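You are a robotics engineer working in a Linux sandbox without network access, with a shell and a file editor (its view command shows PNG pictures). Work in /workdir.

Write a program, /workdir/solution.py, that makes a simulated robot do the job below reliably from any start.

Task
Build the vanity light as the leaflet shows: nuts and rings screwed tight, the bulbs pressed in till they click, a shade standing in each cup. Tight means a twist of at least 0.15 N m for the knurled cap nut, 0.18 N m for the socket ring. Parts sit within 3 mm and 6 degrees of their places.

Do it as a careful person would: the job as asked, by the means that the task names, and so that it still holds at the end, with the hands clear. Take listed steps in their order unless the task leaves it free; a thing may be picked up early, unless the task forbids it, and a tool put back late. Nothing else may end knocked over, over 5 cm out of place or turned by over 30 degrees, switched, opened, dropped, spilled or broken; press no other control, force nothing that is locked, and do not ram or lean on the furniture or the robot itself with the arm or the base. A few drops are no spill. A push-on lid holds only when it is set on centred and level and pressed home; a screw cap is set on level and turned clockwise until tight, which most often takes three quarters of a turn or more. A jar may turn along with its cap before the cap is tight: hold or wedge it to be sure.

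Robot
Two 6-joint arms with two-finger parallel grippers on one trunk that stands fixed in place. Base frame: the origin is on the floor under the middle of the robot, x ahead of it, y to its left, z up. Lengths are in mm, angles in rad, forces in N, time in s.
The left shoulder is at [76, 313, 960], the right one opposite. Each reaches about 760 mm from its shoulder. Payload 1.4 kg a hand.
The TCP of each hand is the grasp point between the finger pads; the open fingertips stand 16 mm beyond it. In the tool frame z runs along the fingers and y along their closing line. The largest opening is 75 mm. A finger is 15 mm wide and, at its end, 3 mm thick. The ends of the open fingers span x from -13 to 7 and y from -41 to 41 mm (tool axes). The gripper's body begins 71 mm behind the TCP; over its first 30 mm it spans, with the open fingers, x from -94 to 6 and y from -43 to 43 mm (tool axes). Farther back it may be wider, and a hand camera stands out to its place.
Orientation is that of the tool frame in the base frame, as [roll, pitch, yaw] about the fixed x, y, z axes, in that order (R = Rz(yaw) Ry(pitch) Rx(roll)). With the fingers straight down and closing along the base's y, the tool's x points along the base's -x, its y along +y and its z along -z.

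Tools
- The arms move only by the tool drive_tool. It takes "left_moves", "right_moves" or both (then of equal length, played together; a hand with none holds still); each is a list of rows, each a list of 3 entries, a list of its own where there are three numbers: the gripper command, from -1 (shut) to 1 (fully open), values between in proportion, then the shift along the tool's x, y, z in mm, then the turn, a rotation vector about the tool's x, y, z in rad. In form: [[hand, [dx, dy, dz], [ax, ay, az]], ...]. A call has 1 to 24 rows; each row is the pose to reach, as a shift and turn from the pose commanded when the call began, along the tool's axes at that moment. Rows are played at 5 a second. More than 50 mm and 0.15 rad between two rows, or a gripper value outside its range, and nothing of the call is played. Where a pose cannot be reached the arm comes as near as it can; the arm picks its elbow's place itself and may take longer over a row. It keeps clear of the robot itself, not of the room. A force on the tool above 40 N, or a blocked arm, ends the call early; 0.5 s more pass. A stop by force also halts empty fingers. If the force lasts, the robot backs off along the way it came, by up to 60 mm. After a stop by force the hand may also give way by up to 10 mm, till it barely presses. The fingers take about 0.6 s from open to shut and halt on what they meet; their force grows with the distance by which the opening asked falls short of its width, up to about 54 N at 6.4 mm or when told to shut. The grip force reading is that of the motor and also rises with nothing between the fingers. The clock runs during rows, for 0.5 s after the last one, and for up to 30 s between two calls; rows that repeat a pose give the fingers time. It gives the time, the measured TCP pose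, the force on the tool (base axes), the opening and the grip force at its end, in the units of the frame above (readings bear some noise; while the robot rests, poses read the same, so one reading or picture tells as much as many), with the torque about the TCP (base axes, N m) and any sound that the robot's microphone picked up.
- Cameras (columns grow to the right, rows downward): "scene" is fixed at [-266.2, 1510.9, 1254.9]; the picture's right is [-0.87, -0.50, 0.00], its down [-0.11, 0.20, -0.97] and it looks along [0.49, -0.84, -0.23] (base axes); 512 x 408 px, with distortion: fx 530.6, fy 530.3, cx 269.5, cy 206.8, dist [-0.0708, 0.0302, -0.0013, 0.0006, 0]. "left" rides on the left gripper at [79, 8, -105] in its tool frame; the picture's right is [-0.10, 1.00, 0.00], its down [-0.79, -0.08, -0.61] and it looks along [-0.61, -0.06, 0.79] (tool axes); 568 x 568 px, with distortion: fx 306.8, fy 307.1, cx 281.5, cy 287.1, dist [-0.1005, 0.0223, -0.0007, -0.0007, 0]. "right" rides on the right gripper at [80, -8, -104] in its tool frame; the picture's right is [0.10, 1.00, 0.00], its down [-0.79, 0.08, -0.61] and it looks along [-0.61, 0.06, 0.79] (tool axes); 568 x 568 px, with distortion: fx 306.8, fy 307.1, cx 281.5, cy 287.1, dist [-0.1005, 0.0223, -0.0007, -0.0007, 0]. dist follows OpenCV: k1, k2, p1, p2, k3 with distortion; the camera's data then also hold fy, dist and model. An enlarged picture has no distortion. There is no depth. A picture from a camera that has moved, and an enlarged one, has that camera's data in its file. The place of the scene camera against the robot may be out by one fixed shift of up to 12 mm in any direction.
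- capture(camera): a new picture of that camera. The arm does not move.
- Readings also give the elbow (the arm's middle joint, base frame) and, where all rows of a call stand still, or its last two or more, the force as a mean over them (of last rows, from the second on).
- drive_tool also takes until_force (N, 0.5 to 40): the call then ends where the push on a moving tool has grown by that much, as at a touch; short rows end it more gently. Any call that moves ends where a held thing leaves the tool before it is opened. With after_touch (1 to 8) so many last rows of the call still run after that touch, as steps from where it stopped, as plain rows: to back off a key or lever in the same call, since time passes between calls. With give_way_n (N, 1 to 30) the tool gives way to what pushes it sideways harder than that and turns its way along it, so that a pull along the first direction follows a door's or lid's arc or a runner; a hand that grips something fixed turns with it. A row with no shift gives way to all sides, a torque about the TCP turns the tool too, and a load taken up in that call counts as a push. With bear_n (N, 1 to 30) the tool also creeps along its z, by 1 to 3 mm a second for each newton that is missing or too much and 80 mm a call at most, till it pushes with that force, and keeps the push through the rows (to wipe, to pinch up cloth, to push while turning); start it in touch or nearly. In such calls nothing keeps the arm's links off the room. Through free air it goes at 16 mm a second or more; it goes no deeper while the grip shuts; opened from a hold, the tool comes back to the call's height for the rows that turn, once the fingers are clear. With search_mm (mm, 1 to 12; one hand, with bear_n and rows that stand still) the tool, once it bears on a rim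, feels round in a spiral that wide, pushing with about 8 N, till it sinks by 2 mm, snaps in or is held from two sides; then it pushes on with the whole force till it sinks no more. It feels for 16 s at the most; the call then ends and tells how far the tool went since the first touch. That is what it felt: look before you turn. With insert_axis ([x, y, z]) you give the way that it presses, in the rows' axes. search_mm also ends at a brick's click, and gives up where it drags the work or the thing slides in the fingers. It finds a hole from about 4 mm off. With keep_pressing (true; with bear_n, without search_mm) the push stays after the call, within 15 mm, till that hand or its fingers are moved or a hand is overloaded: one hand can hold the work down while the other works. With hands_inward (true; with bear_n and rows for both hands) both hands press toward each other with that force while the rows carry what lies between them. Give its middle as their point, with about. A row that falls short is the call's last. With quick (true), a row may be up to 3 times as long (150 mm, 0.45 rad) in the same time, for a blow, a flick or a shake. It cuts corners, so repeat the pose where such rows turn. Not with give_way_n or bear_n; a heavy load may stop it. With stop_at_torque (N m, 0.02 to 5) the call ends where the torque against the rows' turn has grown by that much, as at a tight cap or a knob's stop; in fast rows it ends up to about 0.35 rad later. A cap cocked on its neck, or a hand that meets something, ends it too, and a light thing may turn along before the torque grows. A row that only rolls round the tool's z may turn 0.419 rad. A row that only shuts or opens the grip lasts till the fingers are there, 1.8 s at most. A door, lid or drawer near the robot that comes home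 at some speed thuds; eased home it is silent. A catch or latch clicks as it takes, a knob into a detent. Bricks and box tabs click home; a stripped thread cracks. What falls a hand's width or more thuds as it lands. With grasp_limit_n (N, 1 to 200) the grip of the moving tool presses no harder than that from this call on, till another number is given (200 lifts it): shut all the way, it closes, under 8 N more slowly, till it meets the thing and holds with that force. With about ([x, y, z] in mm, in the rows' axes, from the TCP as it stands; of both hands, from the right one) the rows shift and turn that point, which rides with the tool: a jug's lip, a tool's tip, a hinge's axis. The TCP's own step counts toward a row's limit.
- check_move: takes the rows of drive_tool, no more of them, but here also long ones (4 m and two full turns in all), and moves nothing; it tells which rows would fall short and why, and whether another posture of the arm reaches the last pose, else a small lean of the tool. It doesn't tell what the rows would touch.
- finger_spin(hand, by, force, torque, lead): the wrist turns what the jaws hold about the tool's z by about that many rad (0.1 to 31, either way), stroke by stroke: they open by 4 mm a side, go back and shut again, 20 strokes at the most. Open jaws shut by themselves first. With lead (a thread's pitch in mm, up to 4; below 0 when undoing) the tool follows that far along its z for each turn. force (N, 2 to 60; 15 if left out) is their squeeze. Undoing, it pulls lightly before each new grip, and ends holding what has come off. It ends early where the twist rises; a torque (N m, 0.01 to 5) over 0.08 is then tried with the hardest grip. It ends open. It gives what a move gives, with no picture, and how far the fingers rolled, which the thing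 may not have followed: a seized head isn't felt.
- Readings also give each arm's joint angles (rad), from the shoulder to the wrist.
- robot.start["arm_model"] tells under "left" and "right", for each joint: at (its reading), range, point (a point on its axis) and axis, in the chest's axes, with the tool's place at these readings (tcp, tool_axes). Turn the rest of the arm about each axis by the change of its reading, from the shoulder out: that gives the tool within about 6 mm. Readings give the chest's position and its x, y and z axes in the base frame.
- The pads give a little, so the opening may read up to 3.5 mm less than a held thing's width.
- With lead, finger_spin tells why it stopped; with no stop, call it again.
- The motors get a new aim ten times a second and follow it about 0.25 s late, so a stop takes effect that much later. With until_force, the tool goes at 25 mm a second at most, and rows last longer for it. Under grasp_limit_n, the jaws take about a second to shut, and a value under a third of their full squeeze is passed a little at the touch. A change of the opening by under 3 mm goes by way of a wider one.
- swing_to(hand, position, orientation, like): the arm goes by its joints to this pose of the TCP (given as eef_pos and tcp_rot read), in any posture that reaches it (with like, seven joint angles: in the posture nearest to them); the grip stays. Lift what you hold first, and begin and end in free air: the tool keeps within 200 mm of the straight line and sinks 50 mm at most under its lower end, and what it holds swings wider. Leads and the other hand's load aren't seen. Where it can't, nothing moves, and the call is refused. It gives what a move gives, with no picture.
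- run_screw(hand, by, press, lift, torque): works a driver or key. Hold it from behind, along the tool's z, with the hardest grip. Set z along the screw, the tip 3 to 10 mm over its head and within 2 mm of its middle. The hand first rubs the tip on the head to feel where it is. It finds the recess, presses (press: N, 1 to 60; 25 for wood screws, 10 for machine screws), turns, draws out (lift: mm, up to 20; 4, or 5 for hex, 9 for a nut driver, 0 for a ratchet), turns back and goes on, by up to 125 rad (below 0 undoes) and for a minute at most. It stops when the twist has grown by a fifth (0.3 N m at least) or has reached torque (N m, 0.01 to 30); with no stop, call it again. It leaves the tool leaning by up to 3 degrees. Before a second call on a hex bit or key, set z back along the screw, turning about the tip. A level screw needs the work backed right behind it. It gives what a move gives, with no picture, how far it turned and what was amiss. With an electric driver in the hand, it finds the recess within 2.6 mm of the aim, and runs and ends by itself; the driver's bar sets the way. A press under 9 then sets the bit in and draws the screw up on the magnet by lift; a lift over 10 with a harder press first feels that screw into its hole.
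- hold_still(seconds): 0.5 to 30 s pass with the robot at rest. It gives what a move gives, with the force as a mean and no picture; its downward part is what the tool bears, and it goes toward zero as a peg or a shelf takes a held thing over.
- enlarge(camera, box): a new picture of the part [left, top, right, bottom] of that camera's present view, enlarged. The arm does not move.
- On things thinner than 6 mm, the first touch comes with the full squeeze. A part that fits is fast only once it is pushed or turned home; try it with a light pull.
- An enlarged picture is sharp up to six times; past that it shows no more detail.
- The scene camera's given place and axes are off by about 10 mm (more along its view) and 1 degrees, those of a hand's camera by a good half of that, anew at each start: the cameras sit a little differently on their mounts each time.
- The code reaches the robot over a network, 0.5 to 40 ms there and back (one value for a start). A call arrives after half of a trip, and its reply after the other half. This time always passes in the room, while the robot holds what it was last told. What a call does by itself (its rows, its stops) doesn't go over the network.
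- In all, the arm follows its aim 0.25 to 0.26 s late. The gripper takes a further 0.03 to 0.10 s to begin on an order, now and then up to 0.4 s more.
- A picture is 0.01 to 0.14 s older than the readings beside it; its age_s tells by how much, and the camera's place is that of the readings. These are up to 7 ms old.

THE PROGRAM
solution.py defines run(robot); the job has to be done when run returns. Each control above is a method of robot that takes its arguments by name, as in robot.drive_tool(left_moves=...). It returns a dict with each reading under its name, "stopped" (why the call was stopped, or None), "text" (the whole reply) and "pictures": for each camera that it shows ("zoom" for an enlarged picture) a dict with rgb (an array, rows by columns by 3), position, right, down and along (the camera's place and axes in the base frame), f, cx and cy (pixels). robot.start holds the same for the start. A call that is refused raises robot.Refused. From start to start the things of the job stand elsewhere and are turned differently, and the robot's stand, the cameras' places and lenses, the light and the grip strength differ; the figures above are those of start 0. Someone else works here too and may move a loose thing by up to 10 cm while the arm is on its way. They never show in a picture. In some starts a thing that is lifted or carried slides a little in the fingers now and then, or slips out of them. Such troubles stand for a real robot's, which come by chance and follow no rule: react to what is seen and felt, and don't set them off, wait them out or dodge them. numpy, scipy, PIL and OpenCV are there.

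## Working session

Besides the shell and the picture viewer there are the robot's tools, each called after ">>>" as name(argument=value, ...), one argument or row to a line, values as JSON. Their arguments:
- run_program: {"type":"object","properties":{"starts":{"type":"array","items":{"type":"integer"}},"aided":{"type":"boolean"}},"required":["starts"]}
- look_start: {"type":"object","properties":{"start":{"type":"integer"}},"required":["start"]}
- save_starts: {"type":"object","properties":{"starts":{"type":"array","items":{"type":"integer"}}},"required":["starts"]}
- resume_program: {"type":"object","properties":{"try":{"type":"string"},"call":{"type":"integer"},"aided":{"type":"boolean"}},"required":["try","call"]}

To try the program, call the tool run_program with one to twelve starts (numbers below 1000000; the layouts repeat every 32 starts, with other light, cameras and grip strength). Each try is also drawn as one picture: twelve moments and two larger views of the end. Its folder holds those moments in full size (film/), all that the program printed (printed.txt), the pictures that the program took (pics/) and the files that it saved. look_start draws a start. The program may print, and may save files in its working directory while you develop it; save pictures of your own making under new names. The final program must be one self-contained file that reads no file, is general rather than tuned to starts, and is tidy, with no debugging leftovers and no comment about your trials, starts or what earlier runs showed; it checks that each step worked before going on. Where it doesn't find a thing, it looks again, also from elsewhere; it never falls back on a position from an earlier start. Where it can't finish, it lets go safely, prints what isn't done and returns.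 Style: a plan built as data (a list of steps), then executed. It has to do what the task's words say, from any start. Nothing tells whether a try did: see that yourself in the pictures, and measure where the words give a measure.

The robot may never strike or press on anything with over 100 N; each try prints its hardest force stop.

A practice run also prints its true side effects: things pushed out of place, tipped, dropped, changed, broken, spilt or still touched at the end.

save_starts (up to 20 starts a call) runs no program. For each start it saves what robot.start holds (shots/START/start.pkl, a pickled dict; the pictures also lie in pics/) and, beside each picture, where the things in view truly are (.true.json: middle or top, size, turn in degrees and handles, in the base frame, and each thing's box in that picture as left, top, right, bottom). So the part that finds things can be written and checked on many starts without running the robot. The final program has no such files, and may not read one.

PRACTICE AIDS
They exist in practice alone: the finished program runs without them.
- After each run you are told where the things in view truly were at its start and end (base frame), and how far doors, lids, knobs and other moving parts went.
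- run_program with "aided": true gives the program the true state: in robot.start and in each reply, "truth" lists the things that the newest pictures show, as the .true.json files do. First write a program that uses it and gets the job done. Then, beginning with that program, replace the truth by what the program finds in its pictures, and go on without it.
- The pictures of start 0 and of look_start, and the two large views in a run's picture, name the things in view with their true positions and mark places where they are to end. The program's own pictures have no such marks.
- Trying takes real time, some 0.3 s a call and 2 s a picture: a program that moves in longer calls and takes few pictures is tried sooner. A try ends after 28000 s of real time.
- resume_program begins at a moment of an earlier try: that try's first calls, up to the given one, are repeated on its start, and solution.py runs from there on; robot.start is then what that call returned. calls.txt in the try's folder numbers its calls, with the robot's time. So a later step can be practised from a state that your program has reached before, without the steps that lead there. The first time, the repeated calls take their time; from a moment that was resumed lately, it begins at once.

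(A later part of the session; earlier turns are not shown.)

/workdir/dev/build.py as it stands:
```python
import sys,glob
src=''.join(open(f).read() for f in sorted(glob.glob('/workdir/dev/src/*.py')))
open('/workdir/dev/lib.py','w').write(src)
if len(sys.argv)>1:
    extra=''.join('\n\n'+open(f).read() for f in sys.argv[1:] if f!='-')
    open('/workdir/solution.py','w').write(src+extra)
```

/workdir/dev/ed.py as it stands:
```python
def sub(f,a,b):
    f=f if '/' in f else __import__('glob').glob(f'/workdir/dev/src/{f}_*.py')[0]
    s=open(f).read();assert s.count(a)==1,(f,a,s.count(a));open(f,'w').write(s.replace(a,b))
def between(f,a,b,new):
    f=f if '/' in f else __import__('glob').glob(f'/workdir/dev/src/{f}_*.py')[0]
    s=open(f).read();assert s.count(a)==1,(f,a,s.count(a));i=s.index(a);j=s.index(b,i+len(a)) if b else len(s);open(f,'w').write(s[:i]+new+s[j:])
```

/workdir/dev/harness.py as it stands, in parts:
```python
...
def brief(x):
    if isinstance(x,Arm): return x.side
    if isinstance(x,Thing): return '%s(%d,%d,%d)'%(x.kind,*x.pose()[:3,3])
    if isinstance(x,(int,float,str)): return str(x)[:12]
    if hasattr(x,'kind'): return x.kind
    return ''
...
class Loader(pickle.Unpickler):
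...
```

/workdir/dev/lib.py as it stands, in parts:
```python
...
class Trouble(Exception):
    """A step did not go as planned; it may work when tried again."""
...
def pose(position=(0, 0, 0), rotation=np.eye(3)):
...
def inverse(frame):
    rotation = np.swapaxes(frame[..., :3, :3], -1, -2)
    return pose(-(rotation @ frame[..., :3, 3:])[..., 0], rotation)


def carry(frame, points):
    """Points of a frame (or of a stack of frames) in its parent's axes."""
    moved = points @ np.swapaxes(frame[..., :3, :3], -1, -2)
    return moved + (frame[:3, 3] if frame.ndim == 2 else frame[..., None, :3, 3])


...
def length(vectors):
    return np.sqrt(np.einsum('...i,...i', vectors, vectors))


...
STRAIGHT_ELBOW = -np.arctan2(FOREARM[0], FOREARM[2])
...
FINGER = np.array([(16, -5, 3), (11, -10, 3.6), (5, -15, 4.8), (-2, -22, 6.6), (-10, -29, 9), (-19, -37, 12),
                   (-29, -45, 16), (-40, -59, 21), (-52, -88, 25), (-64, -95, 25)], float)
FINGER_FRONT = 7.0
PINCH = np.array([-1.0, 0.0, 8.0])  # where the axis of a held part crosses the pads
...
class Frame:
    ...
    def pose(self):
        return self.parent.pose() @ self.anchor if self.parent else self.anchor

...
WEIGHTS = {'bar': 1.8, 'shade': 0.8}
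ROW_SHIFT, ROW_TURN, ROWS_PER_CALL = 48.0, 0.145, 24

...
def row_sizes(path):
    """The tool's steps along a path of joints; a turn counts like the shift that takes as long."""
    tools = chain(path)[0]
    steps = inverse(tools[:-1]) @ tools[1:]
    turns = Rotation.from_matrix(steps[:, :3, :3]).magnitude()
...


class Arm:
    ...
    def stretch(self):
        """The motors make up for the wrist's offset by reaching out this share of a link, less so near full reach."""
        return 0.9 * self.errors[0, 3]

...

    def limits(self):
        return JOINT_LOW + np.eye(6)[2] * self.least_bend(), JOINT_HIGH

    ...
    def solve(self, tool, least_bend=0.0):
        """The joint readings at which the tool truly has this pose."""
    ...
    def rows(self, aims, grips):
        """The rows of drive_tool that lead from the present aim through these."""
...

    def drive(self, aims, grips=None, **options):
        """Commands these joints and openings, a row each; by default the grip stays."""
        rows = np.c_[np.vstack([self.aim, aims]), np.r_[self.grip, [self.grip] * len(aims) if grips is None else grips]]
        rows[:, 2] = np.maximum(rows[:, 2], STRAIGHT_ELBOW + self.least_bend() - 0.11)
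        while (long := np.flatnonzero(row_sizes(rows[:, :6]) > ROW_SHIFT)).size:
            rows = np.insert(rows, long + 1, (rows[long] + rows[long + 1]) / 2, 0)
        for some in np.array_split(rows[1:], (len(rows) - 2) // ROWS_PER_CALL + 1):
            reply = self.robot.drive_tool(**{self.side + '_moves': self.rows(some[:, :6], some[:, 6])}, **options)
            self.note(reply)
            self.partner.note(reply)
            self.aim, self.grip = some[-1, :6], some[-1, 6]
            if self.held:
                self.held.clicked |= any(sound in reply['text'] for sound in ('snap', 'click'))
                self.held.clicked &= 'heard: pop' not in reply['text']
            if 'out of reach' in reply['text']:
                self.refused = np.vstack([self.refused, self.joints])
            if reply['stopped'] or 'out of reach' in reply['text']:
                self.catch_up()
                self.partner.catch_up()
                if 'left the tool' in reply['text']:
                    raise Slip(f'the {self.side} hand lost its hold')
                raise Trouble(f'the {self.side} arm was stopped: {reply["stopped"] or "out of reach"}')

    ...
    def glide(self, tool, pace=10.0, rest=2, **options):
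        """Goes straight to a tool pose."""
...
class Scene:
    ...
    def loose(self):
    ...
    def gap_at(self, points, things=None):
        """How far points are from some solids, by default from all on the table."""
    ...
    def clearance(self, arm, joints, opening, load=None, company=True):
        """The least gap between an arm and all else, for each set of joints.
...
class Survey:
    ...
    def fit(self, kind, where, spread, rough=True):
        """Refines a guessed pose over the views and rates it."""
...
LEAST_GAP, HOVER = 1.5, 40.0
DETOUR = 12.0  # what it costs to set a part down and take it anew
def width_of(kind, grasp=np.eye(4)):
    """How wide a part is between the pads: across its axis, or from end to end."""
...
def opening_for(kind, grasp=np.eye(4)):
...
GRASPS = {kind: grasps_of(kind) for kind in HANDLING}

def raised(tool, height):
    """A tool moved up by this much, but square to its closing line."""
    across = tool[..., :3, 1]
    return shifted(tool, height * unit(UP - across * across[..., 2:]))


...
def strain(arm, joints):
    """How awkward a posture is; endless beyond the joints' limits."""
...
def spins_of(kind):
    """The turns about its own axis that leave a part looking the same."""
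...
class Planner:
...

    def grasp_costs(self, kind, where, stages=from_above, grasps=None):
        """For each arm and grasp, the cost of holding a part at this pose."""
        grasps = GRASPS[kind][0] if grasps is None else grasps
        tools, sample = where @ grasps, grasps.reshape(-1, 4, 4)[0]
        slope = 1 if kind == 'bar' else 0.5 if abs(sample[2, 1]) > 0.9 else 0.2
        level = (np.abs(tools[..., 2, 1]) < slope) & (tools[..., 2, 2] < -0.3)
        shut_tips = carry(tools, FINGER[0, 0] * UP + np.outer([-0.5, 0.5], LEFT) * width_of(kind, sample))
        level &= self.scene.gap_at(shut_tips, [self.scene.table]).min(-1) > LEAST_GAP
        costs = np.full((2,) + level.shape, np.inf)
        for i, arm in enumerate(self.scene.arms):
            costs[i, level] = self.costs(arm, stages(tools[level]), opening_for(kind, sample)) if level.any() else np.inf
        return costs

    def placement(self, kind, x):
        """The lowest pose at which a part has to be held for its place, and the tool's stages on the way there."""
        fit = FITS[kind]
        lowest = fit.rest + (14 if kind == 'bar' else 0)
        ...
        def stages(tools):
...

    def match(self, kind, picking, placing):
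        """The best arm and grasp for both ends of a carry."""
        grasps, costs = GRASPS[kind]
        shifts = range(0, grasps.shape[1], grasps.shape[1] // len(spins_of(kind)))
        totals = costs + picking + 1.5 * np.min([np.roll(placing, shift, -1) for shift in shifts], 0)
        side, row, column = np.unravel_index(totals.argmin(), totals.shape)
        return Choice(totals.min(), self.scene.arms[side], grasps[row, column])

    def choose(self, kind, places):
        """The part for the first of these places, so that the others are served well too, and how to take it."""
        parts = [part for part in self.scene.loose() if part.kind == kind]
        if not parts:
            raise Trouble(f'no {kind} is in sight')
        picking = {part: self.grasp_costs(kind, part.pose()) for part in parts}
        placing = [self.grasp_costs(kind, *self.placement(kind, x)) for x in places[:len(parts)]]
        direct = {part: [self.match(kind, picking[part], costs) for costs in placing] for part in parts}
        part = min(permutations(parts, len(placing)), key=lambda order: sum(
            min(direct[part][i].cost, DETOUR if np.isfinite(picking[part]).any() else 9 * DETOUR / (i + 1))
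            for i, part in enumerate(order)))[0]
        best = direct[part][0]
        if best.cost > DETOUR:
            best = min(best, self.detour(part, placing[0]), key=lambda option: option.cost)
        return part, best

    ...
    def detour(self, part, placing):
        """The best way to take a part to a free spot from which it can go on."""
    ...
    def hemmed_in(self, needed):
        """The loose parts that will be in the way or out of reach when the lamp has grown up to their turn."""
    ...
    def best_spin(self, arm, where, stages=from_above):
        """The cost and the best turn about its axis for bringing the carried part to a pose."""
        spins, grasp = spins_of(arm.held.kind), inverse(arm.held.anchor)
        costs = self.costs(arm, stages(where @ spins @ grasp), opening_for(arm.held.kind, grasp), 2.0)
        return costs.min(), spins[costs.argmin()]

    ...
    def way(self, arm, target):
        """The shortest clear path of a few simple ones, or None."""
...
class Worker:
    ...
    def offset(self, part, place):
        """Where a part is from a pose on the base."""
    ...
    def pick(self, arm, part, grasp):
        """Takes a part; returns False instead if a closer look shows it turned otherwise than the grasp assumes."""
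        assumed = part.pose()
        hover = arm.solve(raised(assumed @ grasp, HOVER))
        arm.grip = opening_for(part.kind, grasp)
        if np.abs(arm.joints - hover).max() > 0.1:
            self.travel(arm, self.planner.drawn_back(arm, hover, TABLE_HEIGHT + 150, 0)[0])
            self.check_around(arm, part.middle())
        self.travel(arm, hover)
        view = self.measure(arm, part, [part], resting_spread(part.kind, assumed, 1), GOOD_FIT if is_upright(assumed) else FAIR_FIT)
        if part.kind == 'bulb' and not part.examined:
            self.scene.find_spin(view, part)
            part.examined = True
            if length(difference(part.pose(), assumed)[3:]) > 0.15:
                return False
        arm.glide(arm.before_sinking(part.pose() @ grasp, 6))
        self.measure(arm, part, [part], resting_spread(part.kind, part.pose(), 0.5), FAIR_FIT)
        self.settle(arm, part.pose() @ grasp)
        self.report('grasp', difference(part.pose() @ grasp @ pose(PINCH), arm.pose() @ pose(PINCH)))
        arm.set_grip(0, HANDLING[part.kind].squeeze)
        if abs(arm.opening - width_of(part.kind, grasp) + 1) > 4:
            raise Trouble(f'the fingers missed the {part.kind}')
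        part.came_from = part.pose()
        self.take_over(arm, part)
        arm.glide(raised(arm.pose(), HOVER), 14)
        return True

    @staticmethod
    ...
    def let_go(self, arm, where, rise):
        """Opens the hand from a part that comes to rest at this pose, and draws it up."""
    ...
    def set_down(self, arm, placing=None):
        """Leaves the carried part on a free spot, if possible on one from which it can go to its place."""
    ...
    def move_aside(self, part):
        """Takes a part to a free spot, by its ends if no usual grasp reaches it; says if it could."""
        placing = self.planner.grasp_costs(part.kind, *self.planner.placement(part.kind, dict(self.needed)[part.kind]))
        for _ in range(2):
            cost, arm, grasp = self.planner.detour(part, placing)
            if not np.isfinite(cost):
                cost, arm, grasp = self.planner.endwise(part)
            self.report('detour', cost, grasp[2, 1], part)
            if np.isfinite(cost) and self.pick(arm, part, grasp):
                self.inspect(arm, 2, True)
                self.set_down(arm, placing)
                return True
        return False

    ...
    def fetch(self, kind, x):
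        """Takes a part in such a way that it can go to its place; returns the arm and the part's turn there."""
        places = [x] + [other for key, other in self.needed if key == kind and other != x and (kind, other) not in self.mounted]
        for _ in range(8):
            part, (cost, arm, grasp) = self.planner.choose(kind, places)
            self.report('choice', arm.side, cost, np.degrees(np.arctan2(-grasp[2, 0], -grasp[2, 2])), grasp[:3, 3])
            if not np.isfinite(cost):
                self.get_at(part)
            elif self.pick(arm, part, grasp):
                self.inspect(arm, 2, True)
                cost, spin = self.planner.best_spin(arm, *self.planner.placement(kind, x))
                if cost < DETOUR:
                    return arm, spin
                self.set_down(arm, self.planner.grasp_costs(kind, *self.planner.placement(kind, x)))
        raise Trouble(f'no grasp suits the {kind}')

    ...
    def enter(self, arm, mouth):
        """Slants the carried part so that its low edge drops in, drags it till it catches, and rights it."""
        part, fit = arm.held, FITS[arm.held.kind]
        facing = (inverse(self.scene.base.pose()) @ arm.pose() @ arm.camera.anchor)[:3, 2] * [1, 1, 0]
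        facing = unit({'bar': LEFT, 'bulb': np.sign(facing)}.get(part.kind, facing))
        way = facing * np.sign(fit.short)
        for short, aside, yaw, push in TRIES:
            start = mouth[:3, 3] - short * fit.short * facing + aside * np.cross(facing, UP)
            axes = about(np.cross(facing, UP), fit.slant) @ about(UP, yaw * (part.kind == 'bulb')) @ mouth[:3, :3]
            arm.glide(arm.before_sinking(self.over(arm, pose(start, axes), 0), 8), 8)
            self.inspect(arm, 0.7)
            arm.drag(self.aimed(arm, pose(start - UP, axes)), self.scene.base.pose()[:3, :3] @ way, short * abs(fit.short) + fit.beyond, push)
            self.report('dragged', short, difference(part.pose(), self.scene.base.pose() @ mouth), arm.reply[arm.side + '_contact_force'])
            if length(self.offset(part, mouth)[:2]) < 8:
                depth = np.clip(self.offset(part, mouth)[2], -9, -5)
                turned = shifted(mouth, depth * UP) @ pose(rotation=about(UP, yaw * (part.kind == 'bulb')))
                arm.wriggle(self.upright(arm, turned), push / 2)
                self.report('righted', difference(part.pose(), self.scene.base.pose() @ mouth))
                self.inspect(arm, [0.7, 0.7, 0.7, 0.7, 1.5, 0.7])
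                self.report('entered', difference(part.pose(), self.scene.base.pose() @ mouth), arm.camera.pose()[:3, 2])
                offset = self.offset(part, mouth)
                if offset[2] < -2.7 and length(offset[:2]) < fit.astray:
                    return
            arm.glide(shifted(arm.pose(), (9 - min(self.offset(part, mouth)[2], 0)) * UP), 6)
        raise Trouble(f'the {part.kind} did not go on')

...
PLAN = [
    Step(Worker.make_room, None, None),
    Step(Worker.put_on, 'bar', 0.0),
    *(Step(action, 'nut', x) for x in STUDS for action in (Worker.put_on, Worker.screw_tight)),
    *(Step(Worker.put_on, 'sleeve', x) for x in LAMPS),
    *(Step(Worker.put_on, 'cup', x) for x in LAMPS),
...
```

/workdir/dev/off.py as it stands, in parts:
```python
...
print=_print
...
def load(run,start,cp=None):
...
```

```bash
cd /workdir/dev; cat > _e.py <<'E'
from ed import *
sub('e',"ROW_SHIFT, ROW_TURN, ROWS_PER_CALL = 48.0, 0.145, 24","ROW_SHIFT, ROW_TURN, ROW_CREEP, ROWS_PER_CALL = 48.0, 0.145, 0.011, 24")
sub('e','''    def limits(self):''','''    def hidden_bend(self, joints):
        """How much straighter the elbow is than it reads; this can only change slowly."""
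        bend = joints[..., 2] - STRAIGHT_ELBOW
        return (bend - np.sqrt(np.maximum(bend ** 2 - 4 * self.stretch(), 0))) / 2

    def limits(self):''')
sub('e','''        while (long := np.flatnonzero(row_sizes(rows[:, :6]) > ROW_SHIFT)).size:
''','''        while (long := np.flatnonzero(self.too_far(rows[:, :6]))).size:
''')
sub('e','''    def drive(self, aims''','''    def too_far(self, aims):
        """For each step from one of these aims to the next, whether it needs more than one row."""
        return (row_sizes(aims) > ROW_SHIFT) | (np.abs(np.diff(self.hidden_bend(aims))) > ROW_CREEP)

    def drive(self, aims''')
sub('h','''def raised(tool, height):''','''def flatness(kind, grasp):
    """The cost of fitting a nut with a hand so flat that its camera can hardly see the lamp."""
    return (kind == 'nut') * 100 * np.maximum(np.arccos(np.clip(-grasp[..., 2, 2], -1, 1)) - 0.75, 0) ** 2


def raised(tool, height):''')
sub('h','''    def grasp_costs(self, kind, where''','''    def pinches_else(self, kind, where, tools, width):
        """Whether fingers that shut on a part at this pose would meet something else on the way."""
        faces = np.array([(x, side * width / 2, z) for z, back, _ in FINGER[3:]
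                          for x in np.linspace(back, FINGER_FRONT, 7) for side in (-1, 1)])
        others = [thing for thing in self.scene.things if thing.parent not in self.scene.arms
                  and (thing.kind == kind) * 3 <= length((thing.pose() - where)[:3, 3]) < thing.radius + 140]
        return self.scene.gap_at(carry(tools, faces), others).min(-1) < 0.5

    def grasp_costs(self, kind, where''')
sub('h','''if level.any() else np.inf
        return costs
''','''if level.any() else np.inf
        usable = np.isfinite(costs).any(0)
        if usable.any():
            costs[:, usable] += np.where(self.pinches_else(kind, where, tools[usable], width_of(kind, sample)), np.inf, 0)
        return costs
''')
sub('h','''    def match(self, kind''','''    def placing(self, kind, x):
        """For each arm and grasp, the cost of bringing a part to its place."""
        return self.grasp_costs(kind, *self.placement(kind, x)) + flatness(kind, GRASPS[kind][0])

    def match(self, kind''')
sub('h',"placing = [self.grasp_costs(kind, *self.placement(kind, x)) for x in","placing = [self.placing(kind, x) for x in")
sub('h','''        spins, grasp = spins_of(arm.held.kind), inverse(arm.held.anchor)
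        costs = self.costs(arm, stages(where @ spins @ grasp), opening_for(arm.held.kind, grasp), 2.0)
''','''        kind, grasp = arm.held.kind, inverse(arm.held.anchor)
        spins = spins_of(kind)
        costs = self.costs(arm, stages(where @ spins @ grasp), opening_for(kind, grasp), 2.0)
        costs[self.pinches_else(kind, where, where @ spins @ grasp, width_of(kind, grasp))] = np.inf
''')
sub('i',"placing = self.planner.grasp_costs(part.kind, *self.planner.placement(part.kind, dict(self.needed)[part.kind]))","placing = self.planner.placing(part.kind, dict(self.needed)[part.kind])")
sub('i',"self.set_down(arm, self.planner.grasp_costs(kind, *self.planner.placement(kind, x)))","self.set_down(arm, self.planner.placing(kind, x))")
sub('i',"                if cost < DETOUR:\n                    return arm, spin","                if cost + 1.5 * flatness(kind, inverse(part.anchor)) < DETOUR:\n                    return arm, spin")
sub('i','''        arm.glide(raised(arm.pose(), HOVER), 14)
        return True
''','''        lifted = raised(arm.pose(), HOVER)
        arm.glide(lifted, 14)
        if (lifted - arm.pose())[2, 3] > 0.6 * HOVER:
            self.let_go(arm, part.came_from, HOVER)
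            raise Trouble(f'the {part.kind} does not come up')
        return True
''')
sub('i',"if offset[2] < -2.7 and length","if fit.rest - fit.mouth - 4 < offset[2] < -2.7 and length")
E
python3 _e.py; python3 build.py; cat > p19.py <<'E'
import sys;sys.path.insert(0,'/workdir/dev')
from off import *
old=Planner.pinches_else
for run,st in ((37,99),(37,101),(37,103),(37,100),(37,105),(34,46),(34,44)):
    w=load(run,st);out=[]
    for use in (0,1):
        Planner.pinches_else=old if use else (lambda s,k,wh,t,wd:np.zeros(len(t),bool))
        t=time.time();c=[w.planner.grasp_costs(p.kind,p.pose()) for p in w.scene.loose()]
        out.append((c,time.time()-t))
    print(st,'%.1f %.1f'%(out[0][1],out[1][1]),[(brief(p),round(a.min(),1),round(b.min(),1),np.isfinite(a).sum(),np.isfinite(b).sum()) for p,a,b in zip(w.scene.loose(),out[0][0],out[1][0]) if b.min()>a.min()+0.2 or np.isfinite(b).sum()<0.8*np.isfinite(a).sum()])
    if st==99: print([(brief(p),w.planner.detour(p,w.planner.placing('bulb',0))[0]) for p in w.planner.hemmed_in(w.needed)])
for run,st in ((37,100),(37,105)):
    import glob
    for f in sorted(glob.glob('/workdir/runs/%03d_start%d/cp/*.pkl'%(run,st)),key=lambda f:int(f.split('/')[-1][:-4]))[1:-1]:
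        n,w,e=Loader(open(f,'rb')).load();s=PLAN[e['step']]
        if s.action.__name__!='put_on': continue
        r=[]
        for use in (0,1):
            Planner.pinches_else=old if use else (lambda s,k,wh,t,wd:np.zeros(len(t),bool))
            c=w.planner.placing(s.kind,s.place);r+=[round(c.min(),1),int(np.isfinite(c).sum())]
        if r[1]!=r[3]: print(st,s.kind,s.place,r)
E
cd tmp; python3 ../p19.py 2>&1 | sed 's/np.float64//g; s/np.int64//g'
```

```text
99 3.9 4.4 [('bulb(628,-77,739)', (0.6), (inf), (19), (0))]
[('bulb(628,-77,739)', inf)]
101 4.5 4.7 []
103 3.6 4.5 []
100 3.9 4.4 []
105 3.5 4.1 []
46 3.5 3.9 []
44 3.5 3.9 []
100 sleeve -110.0 [(0.0), 118, (0.0), 116]
100 cup 0.0 [(0.0), 144, (0.0), 143]
```

```bash
cd /workdir/dev; ls -d ../runs/*_start3 ../runs/*_start35 2>/dev/null; for d in ../runs/029_start3 ../runs/03*_start3; do grep -a -A14 "move_aside bulb\|pick.*bulb(6" $d/log.txt | head -24 | sed 's/\[ */[/g; s/  */ /g; s/\. / /g' | cut -c1-200; done; cat > p20.py <<'E'
import sys;sys.path.insert(0,'/workdir/dev')
from off import *
w=load(37,99);s=w.scene
p=[p for p in s.loose() if p.kind=='bulb' and p.pose()[0,3]>600 and p.pose()[1,3]<0][0];print(p.pose(),s.base.pose()[:3,3])
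print([brief(t) for t in s.things])
old=Planner.pinches_else;Planner.pinches_else=lambda s,k,wh,t,wd:np.zeros(len(t),bool)
c=w.planner.grasp_costs('bulb',p.pose());T=p.pose()@GRASPS['bulb'][0]
faces=np.array([(x, side * 15.3 / 2, z) for z, back, _ in FINGER[3:] for x in np.linspace(back, FINGER_FRONT, 7) for side in (-1, 1)])
for i,r,h in zip(*np.nonzero(np.isfinite(c))):
    t=T[r,h];print(i,'%.1f'%c[i,r,h],'z',t[:3,2],'pinch',carry(t,PINCH),'gap %.1f'%s.gap_at(carry(t,faces),[s.base]).min())
for arm in s.arms:
    t=T.reshape(-1,4,4);t=t[t[:,2,2]<-0.3];q=arm.solve(t);ok=np.isfinite(strain(arm,q));okh=ok&np.isfinite(strain(arm,arm.solve(raised(t,40))))
    g=s.clearance(arm,q[ok],opening_for('bulb'),company=False)
    print(arm.side,arm.errors[0],ok.sum(),okh.sum(),np.sort(g)[::-1][:40].round(1))
E
cd tmp; python3 ../p20.py
```

```text
../runs/025_start3
../runs/026_start3
../runs/027_start3
../runs/029_start3
 40 59.6 pick right bulb(628,-76,740) 
 41 91.6 mv r 6 at [619 -75 892.] asked [218 473 -600 -136 -202 -523.] err [5 -2 -4 0 2 3.] [-0.5 3.4 2.4] lag [-1 23 -15 -15 -13 -14.] F [-9.7, -3.7, -1.4] w 30.60
 41 91.6 check_around right 
 42 91.6 see r wide bas0.72 cup0.35 bul0.58
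 43 93.5 mv r 3 at [619 -78 834.] asked [-5 -15 250 -229 -3 -3.] err [2 7 -11 6 -0 -2.] [-0 1.2 -1 ] lag [-6 -34 24 -21 -11 -9.] F [10.0, 3.8, 0.1] w 30.60
 44 93.5 see r zoom bul0.49
 44 93.5 SPIN free before 54 after 54
 45 95.5 mv r 5 at [624 -80 805.] asked [-8 17 98 -134 0 5.] err [1 -1 -5 4 0 1.] [0.5 1 2.2] lag [-6 22 18 -19 -0 10.] F [1.0, 0.7, 1.5] w 30.60
 46 95.5 see r zoom bul0.67
 47 97.0 mv r 3 at [623 -80 804.] asked [0 15 0 0 0 0.] err [2 -13 1 -1 0 0.] [1.6 1.6 7.7] lag [-2 34 -4 1 -0 -0.] F [-0.6, 0.8, 2.6] w 30.60
 48 97.9 >> grasp [-0.38 -0.82 -0.14 0.02 0.05 -0.12] 
 49 99.5 grip r (0, 28) 14.60 26.20
 50 101.2 mv r 4 at [621 -78 834.] asked [-1 -38 -87 125 0 1.] err [1 1 3 -7 -1 -1.] [0.6 0.7 -1.1] lag [-5 -30 -23 20 1 12.] F [-0.4, -0.5, -3.6] w 14.60
 51 101.2 see r zoom bas0.64 bul0.56
 51 101.2 SPIN held before 54 after 54
[[ -0.85  -0.52  -0.   628.34]
 [  0.52  -0.85  -0.   -77.1 ]
 [  0.    -0.     1.   739.95]
 [  0.     0.     0.     1.  ]] [ 586.75   19.51  740.  ]
['base(586,19,740)', 'bar(364,14,739)', 'shade(582,-258,740)', 'shade(364,-205,740)', 'shade(468,-255,740)', 'cup(682,298,739)', 'cup(502,191,739)', 'cup(397,312,739)', 'ring(441,31,740)', 'sleeve(551,266,739)', 'sleeve(438,120,739)', 'ring(439,-62,740)', 'sleeve(499,116,739)', 'ring(542,-177,740)', 'nut(666,-292,740)', 'nut(526,-20,739)', 'bulb(425,-187,740)', 'bulb(474,272,739)', 'bulb(628,-77,739)', 'table(306,19,740)', 'left leaflet(656,220,741)', 'right leaflet(656,-180,741)', 'rack(496,19,740)']
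1 11.4 z [ 0.54  0.18 -0.82] pinch [628.34 -77.15 773.06] gap -2.6
1 4.6 z [ 0.54  0.18 -0.82] pinch [625.66 -78.04 777.19] gap -3.3
1 2.6 z [ 0.54  0.18 -0.82] pinch [628.34 -77.16 780.06] gap -2.6
1 4.8 z [ 0.54  0.18 -0.82] pinch [625.66 -78.05 784.19] gap -2.2
1 2.7 z [ 0.54  0.18 -0.82] pinch [628.33 -77.16 786.06] gap -0.4
1 1.6 z [ 0.54  0.18 -0.82] pinch [625.65 -78.06 790.19] gap -0.3
1 7.1 z [ 0.65  0.22 -0.73] pinch [628.34 -77.16 780.25] gap -2.8
1 1.1 z [ 0.65  0.22 -0.73] pinch [625.1  -78.23 783.91] gap -3.1
1 2.2 z [ 0.65  0.22 -0.73] pinch [628.33 -77.17 786.25] gap -2.8
1 1.1 z [ 0.65  0.22 -0.73] pinch [625.1  -78.24 789.91] gap -3.1
1 6.2 z [ 0.74  0.25 -0.62] pinch [624.62 -78.38 776.29] gap -3.0
1 0.9 z [ 0.74  0.25 -0.62] pinch [624.62 -78.39 783.29] gap -3.0
1 1.0 z [ 0.74  0.25 -0.62] pinch [628.33 -77.17 786.18] gap -3.2
1 0.9 z [ 0.74  0.25 -0.62] pinch [624.62 -78.4  789.29] gap -2.8
1 16.7 z [ 0.82  0.27 -0.5 ] pinch [624.22 -78.52 775.35] gap -3.3
1 3.1 z [ 0.82  0.27 -0.5 ] pinch [628.34 -77.16 779.86] gap -3.1
1 0.6 z [ 0.82  0.27 -0.5 ] pinch [624.22 -78.52 782.35] gap -3.3
1 1.0 z [ 0.82  0.27 -0.5 ] pinch [628.33 -77.16 785.86] gap -3.1
1 0.6 z [ 0.82  0.27 -0.5 ] pinch [624.22 -78.53 788.35] gap -3.3
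left [-0.01 -0.01 -0.    0.02  0.03  0.01] 135 132 [ 0.7 -0.8 -0.8 -0.8 -1.2 -1.4 -2.4 -2.5 -3.2 -3.4 -3.8 -3.8 -3.8 -4.1 -4.1 -4.3 -4.4 -4.4 -4.4 -4.4 -4.4 -4.4 -4.8 -4.8 -4.8 -5.4 -5.9 -6.2 -6.3 -6.3 -6.3 -6.3 -6.3 -6.3 -6.4 -6.6 -6.6 -6.7 -6.7
 -6.7]
right [ 0.01 -0.01 -0.01  0.02 -0.03 -0.05] 333 322 [ 4.9  4.9  4.9  4.3  4.3  4.2  4.2  4.2  4.1  3.9  3.9  3.9  3.7  3.6  3.6  3.2  3.1  2.6  1.6  1.4  1.3 -0.2 -0.9 -1.  -1.1 -1.4 -1.5 -1.6 -1.6 -1.6 -1.9 -1.9 -1.9 -2.2 -2.2 -2.2 -2.3 -2.3 -2.4
 -2.4]grep: ../runs/03*_start3/log.txt: No such file or directory
```

```bash
cd /workdir/dev; cat > _e.py <<'E'
from ed import *
sub('h','''    def pinches_else(self, kind, where, tools, width):
        """Whether fingers that shut on a part at this pose would meet something else on the way."""''','''    def pinching(self, kind, where, tools, width):
        """The cost of what else would get between fingers that are shut on a part at this pose."""''')
sub('h',"return self.scene.gap_at(carry(tools, faces), others).min(-1) < 0.5","return 4 * np.maximum(0.5 - self.scene.gap_at(carry(tools, faces), others).min(-1), 0)")
sub('h',"costs[:, usable] += np.where(self.pinches_else(kind, where, tools[usable], width_of(kind, sample)), np.inf, 0)","costs[:, usable] += self.pinching(kind, where, tools[usable], width_of(kind, sample))")
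sub('h',"costs[self.pinches_else(kind, where, where @ spins @ grasp, width_of(kind, grasp))] = np.inf","costs += self.pinching(kind, where, where @ spins @ grasp, width_of(kind, grasp))")
E
python3 _e.py; python3 build.py harness.py xfull.py; cat > p20.py <<'E'
import sys;sys.path.insert(0,'/workdir/dev')
from off import *
w=load(37,99);s=w.scene
for p in w.planner.hemmed_in(w.needed):
    c,arm,g=w.planner.detour(p,w.planner.placing('bulb',0));print(brief(p),c,(p.pose()@g)[:3,2],carry(p.pose()@g,PINCH))
E
cd tmp; python3 ../p20.py
```

```text
bulb(628,-77,739) 13.552077049051581 [ 0.54  0.18 -0.82] [628.33 -77.16 786.06]
```

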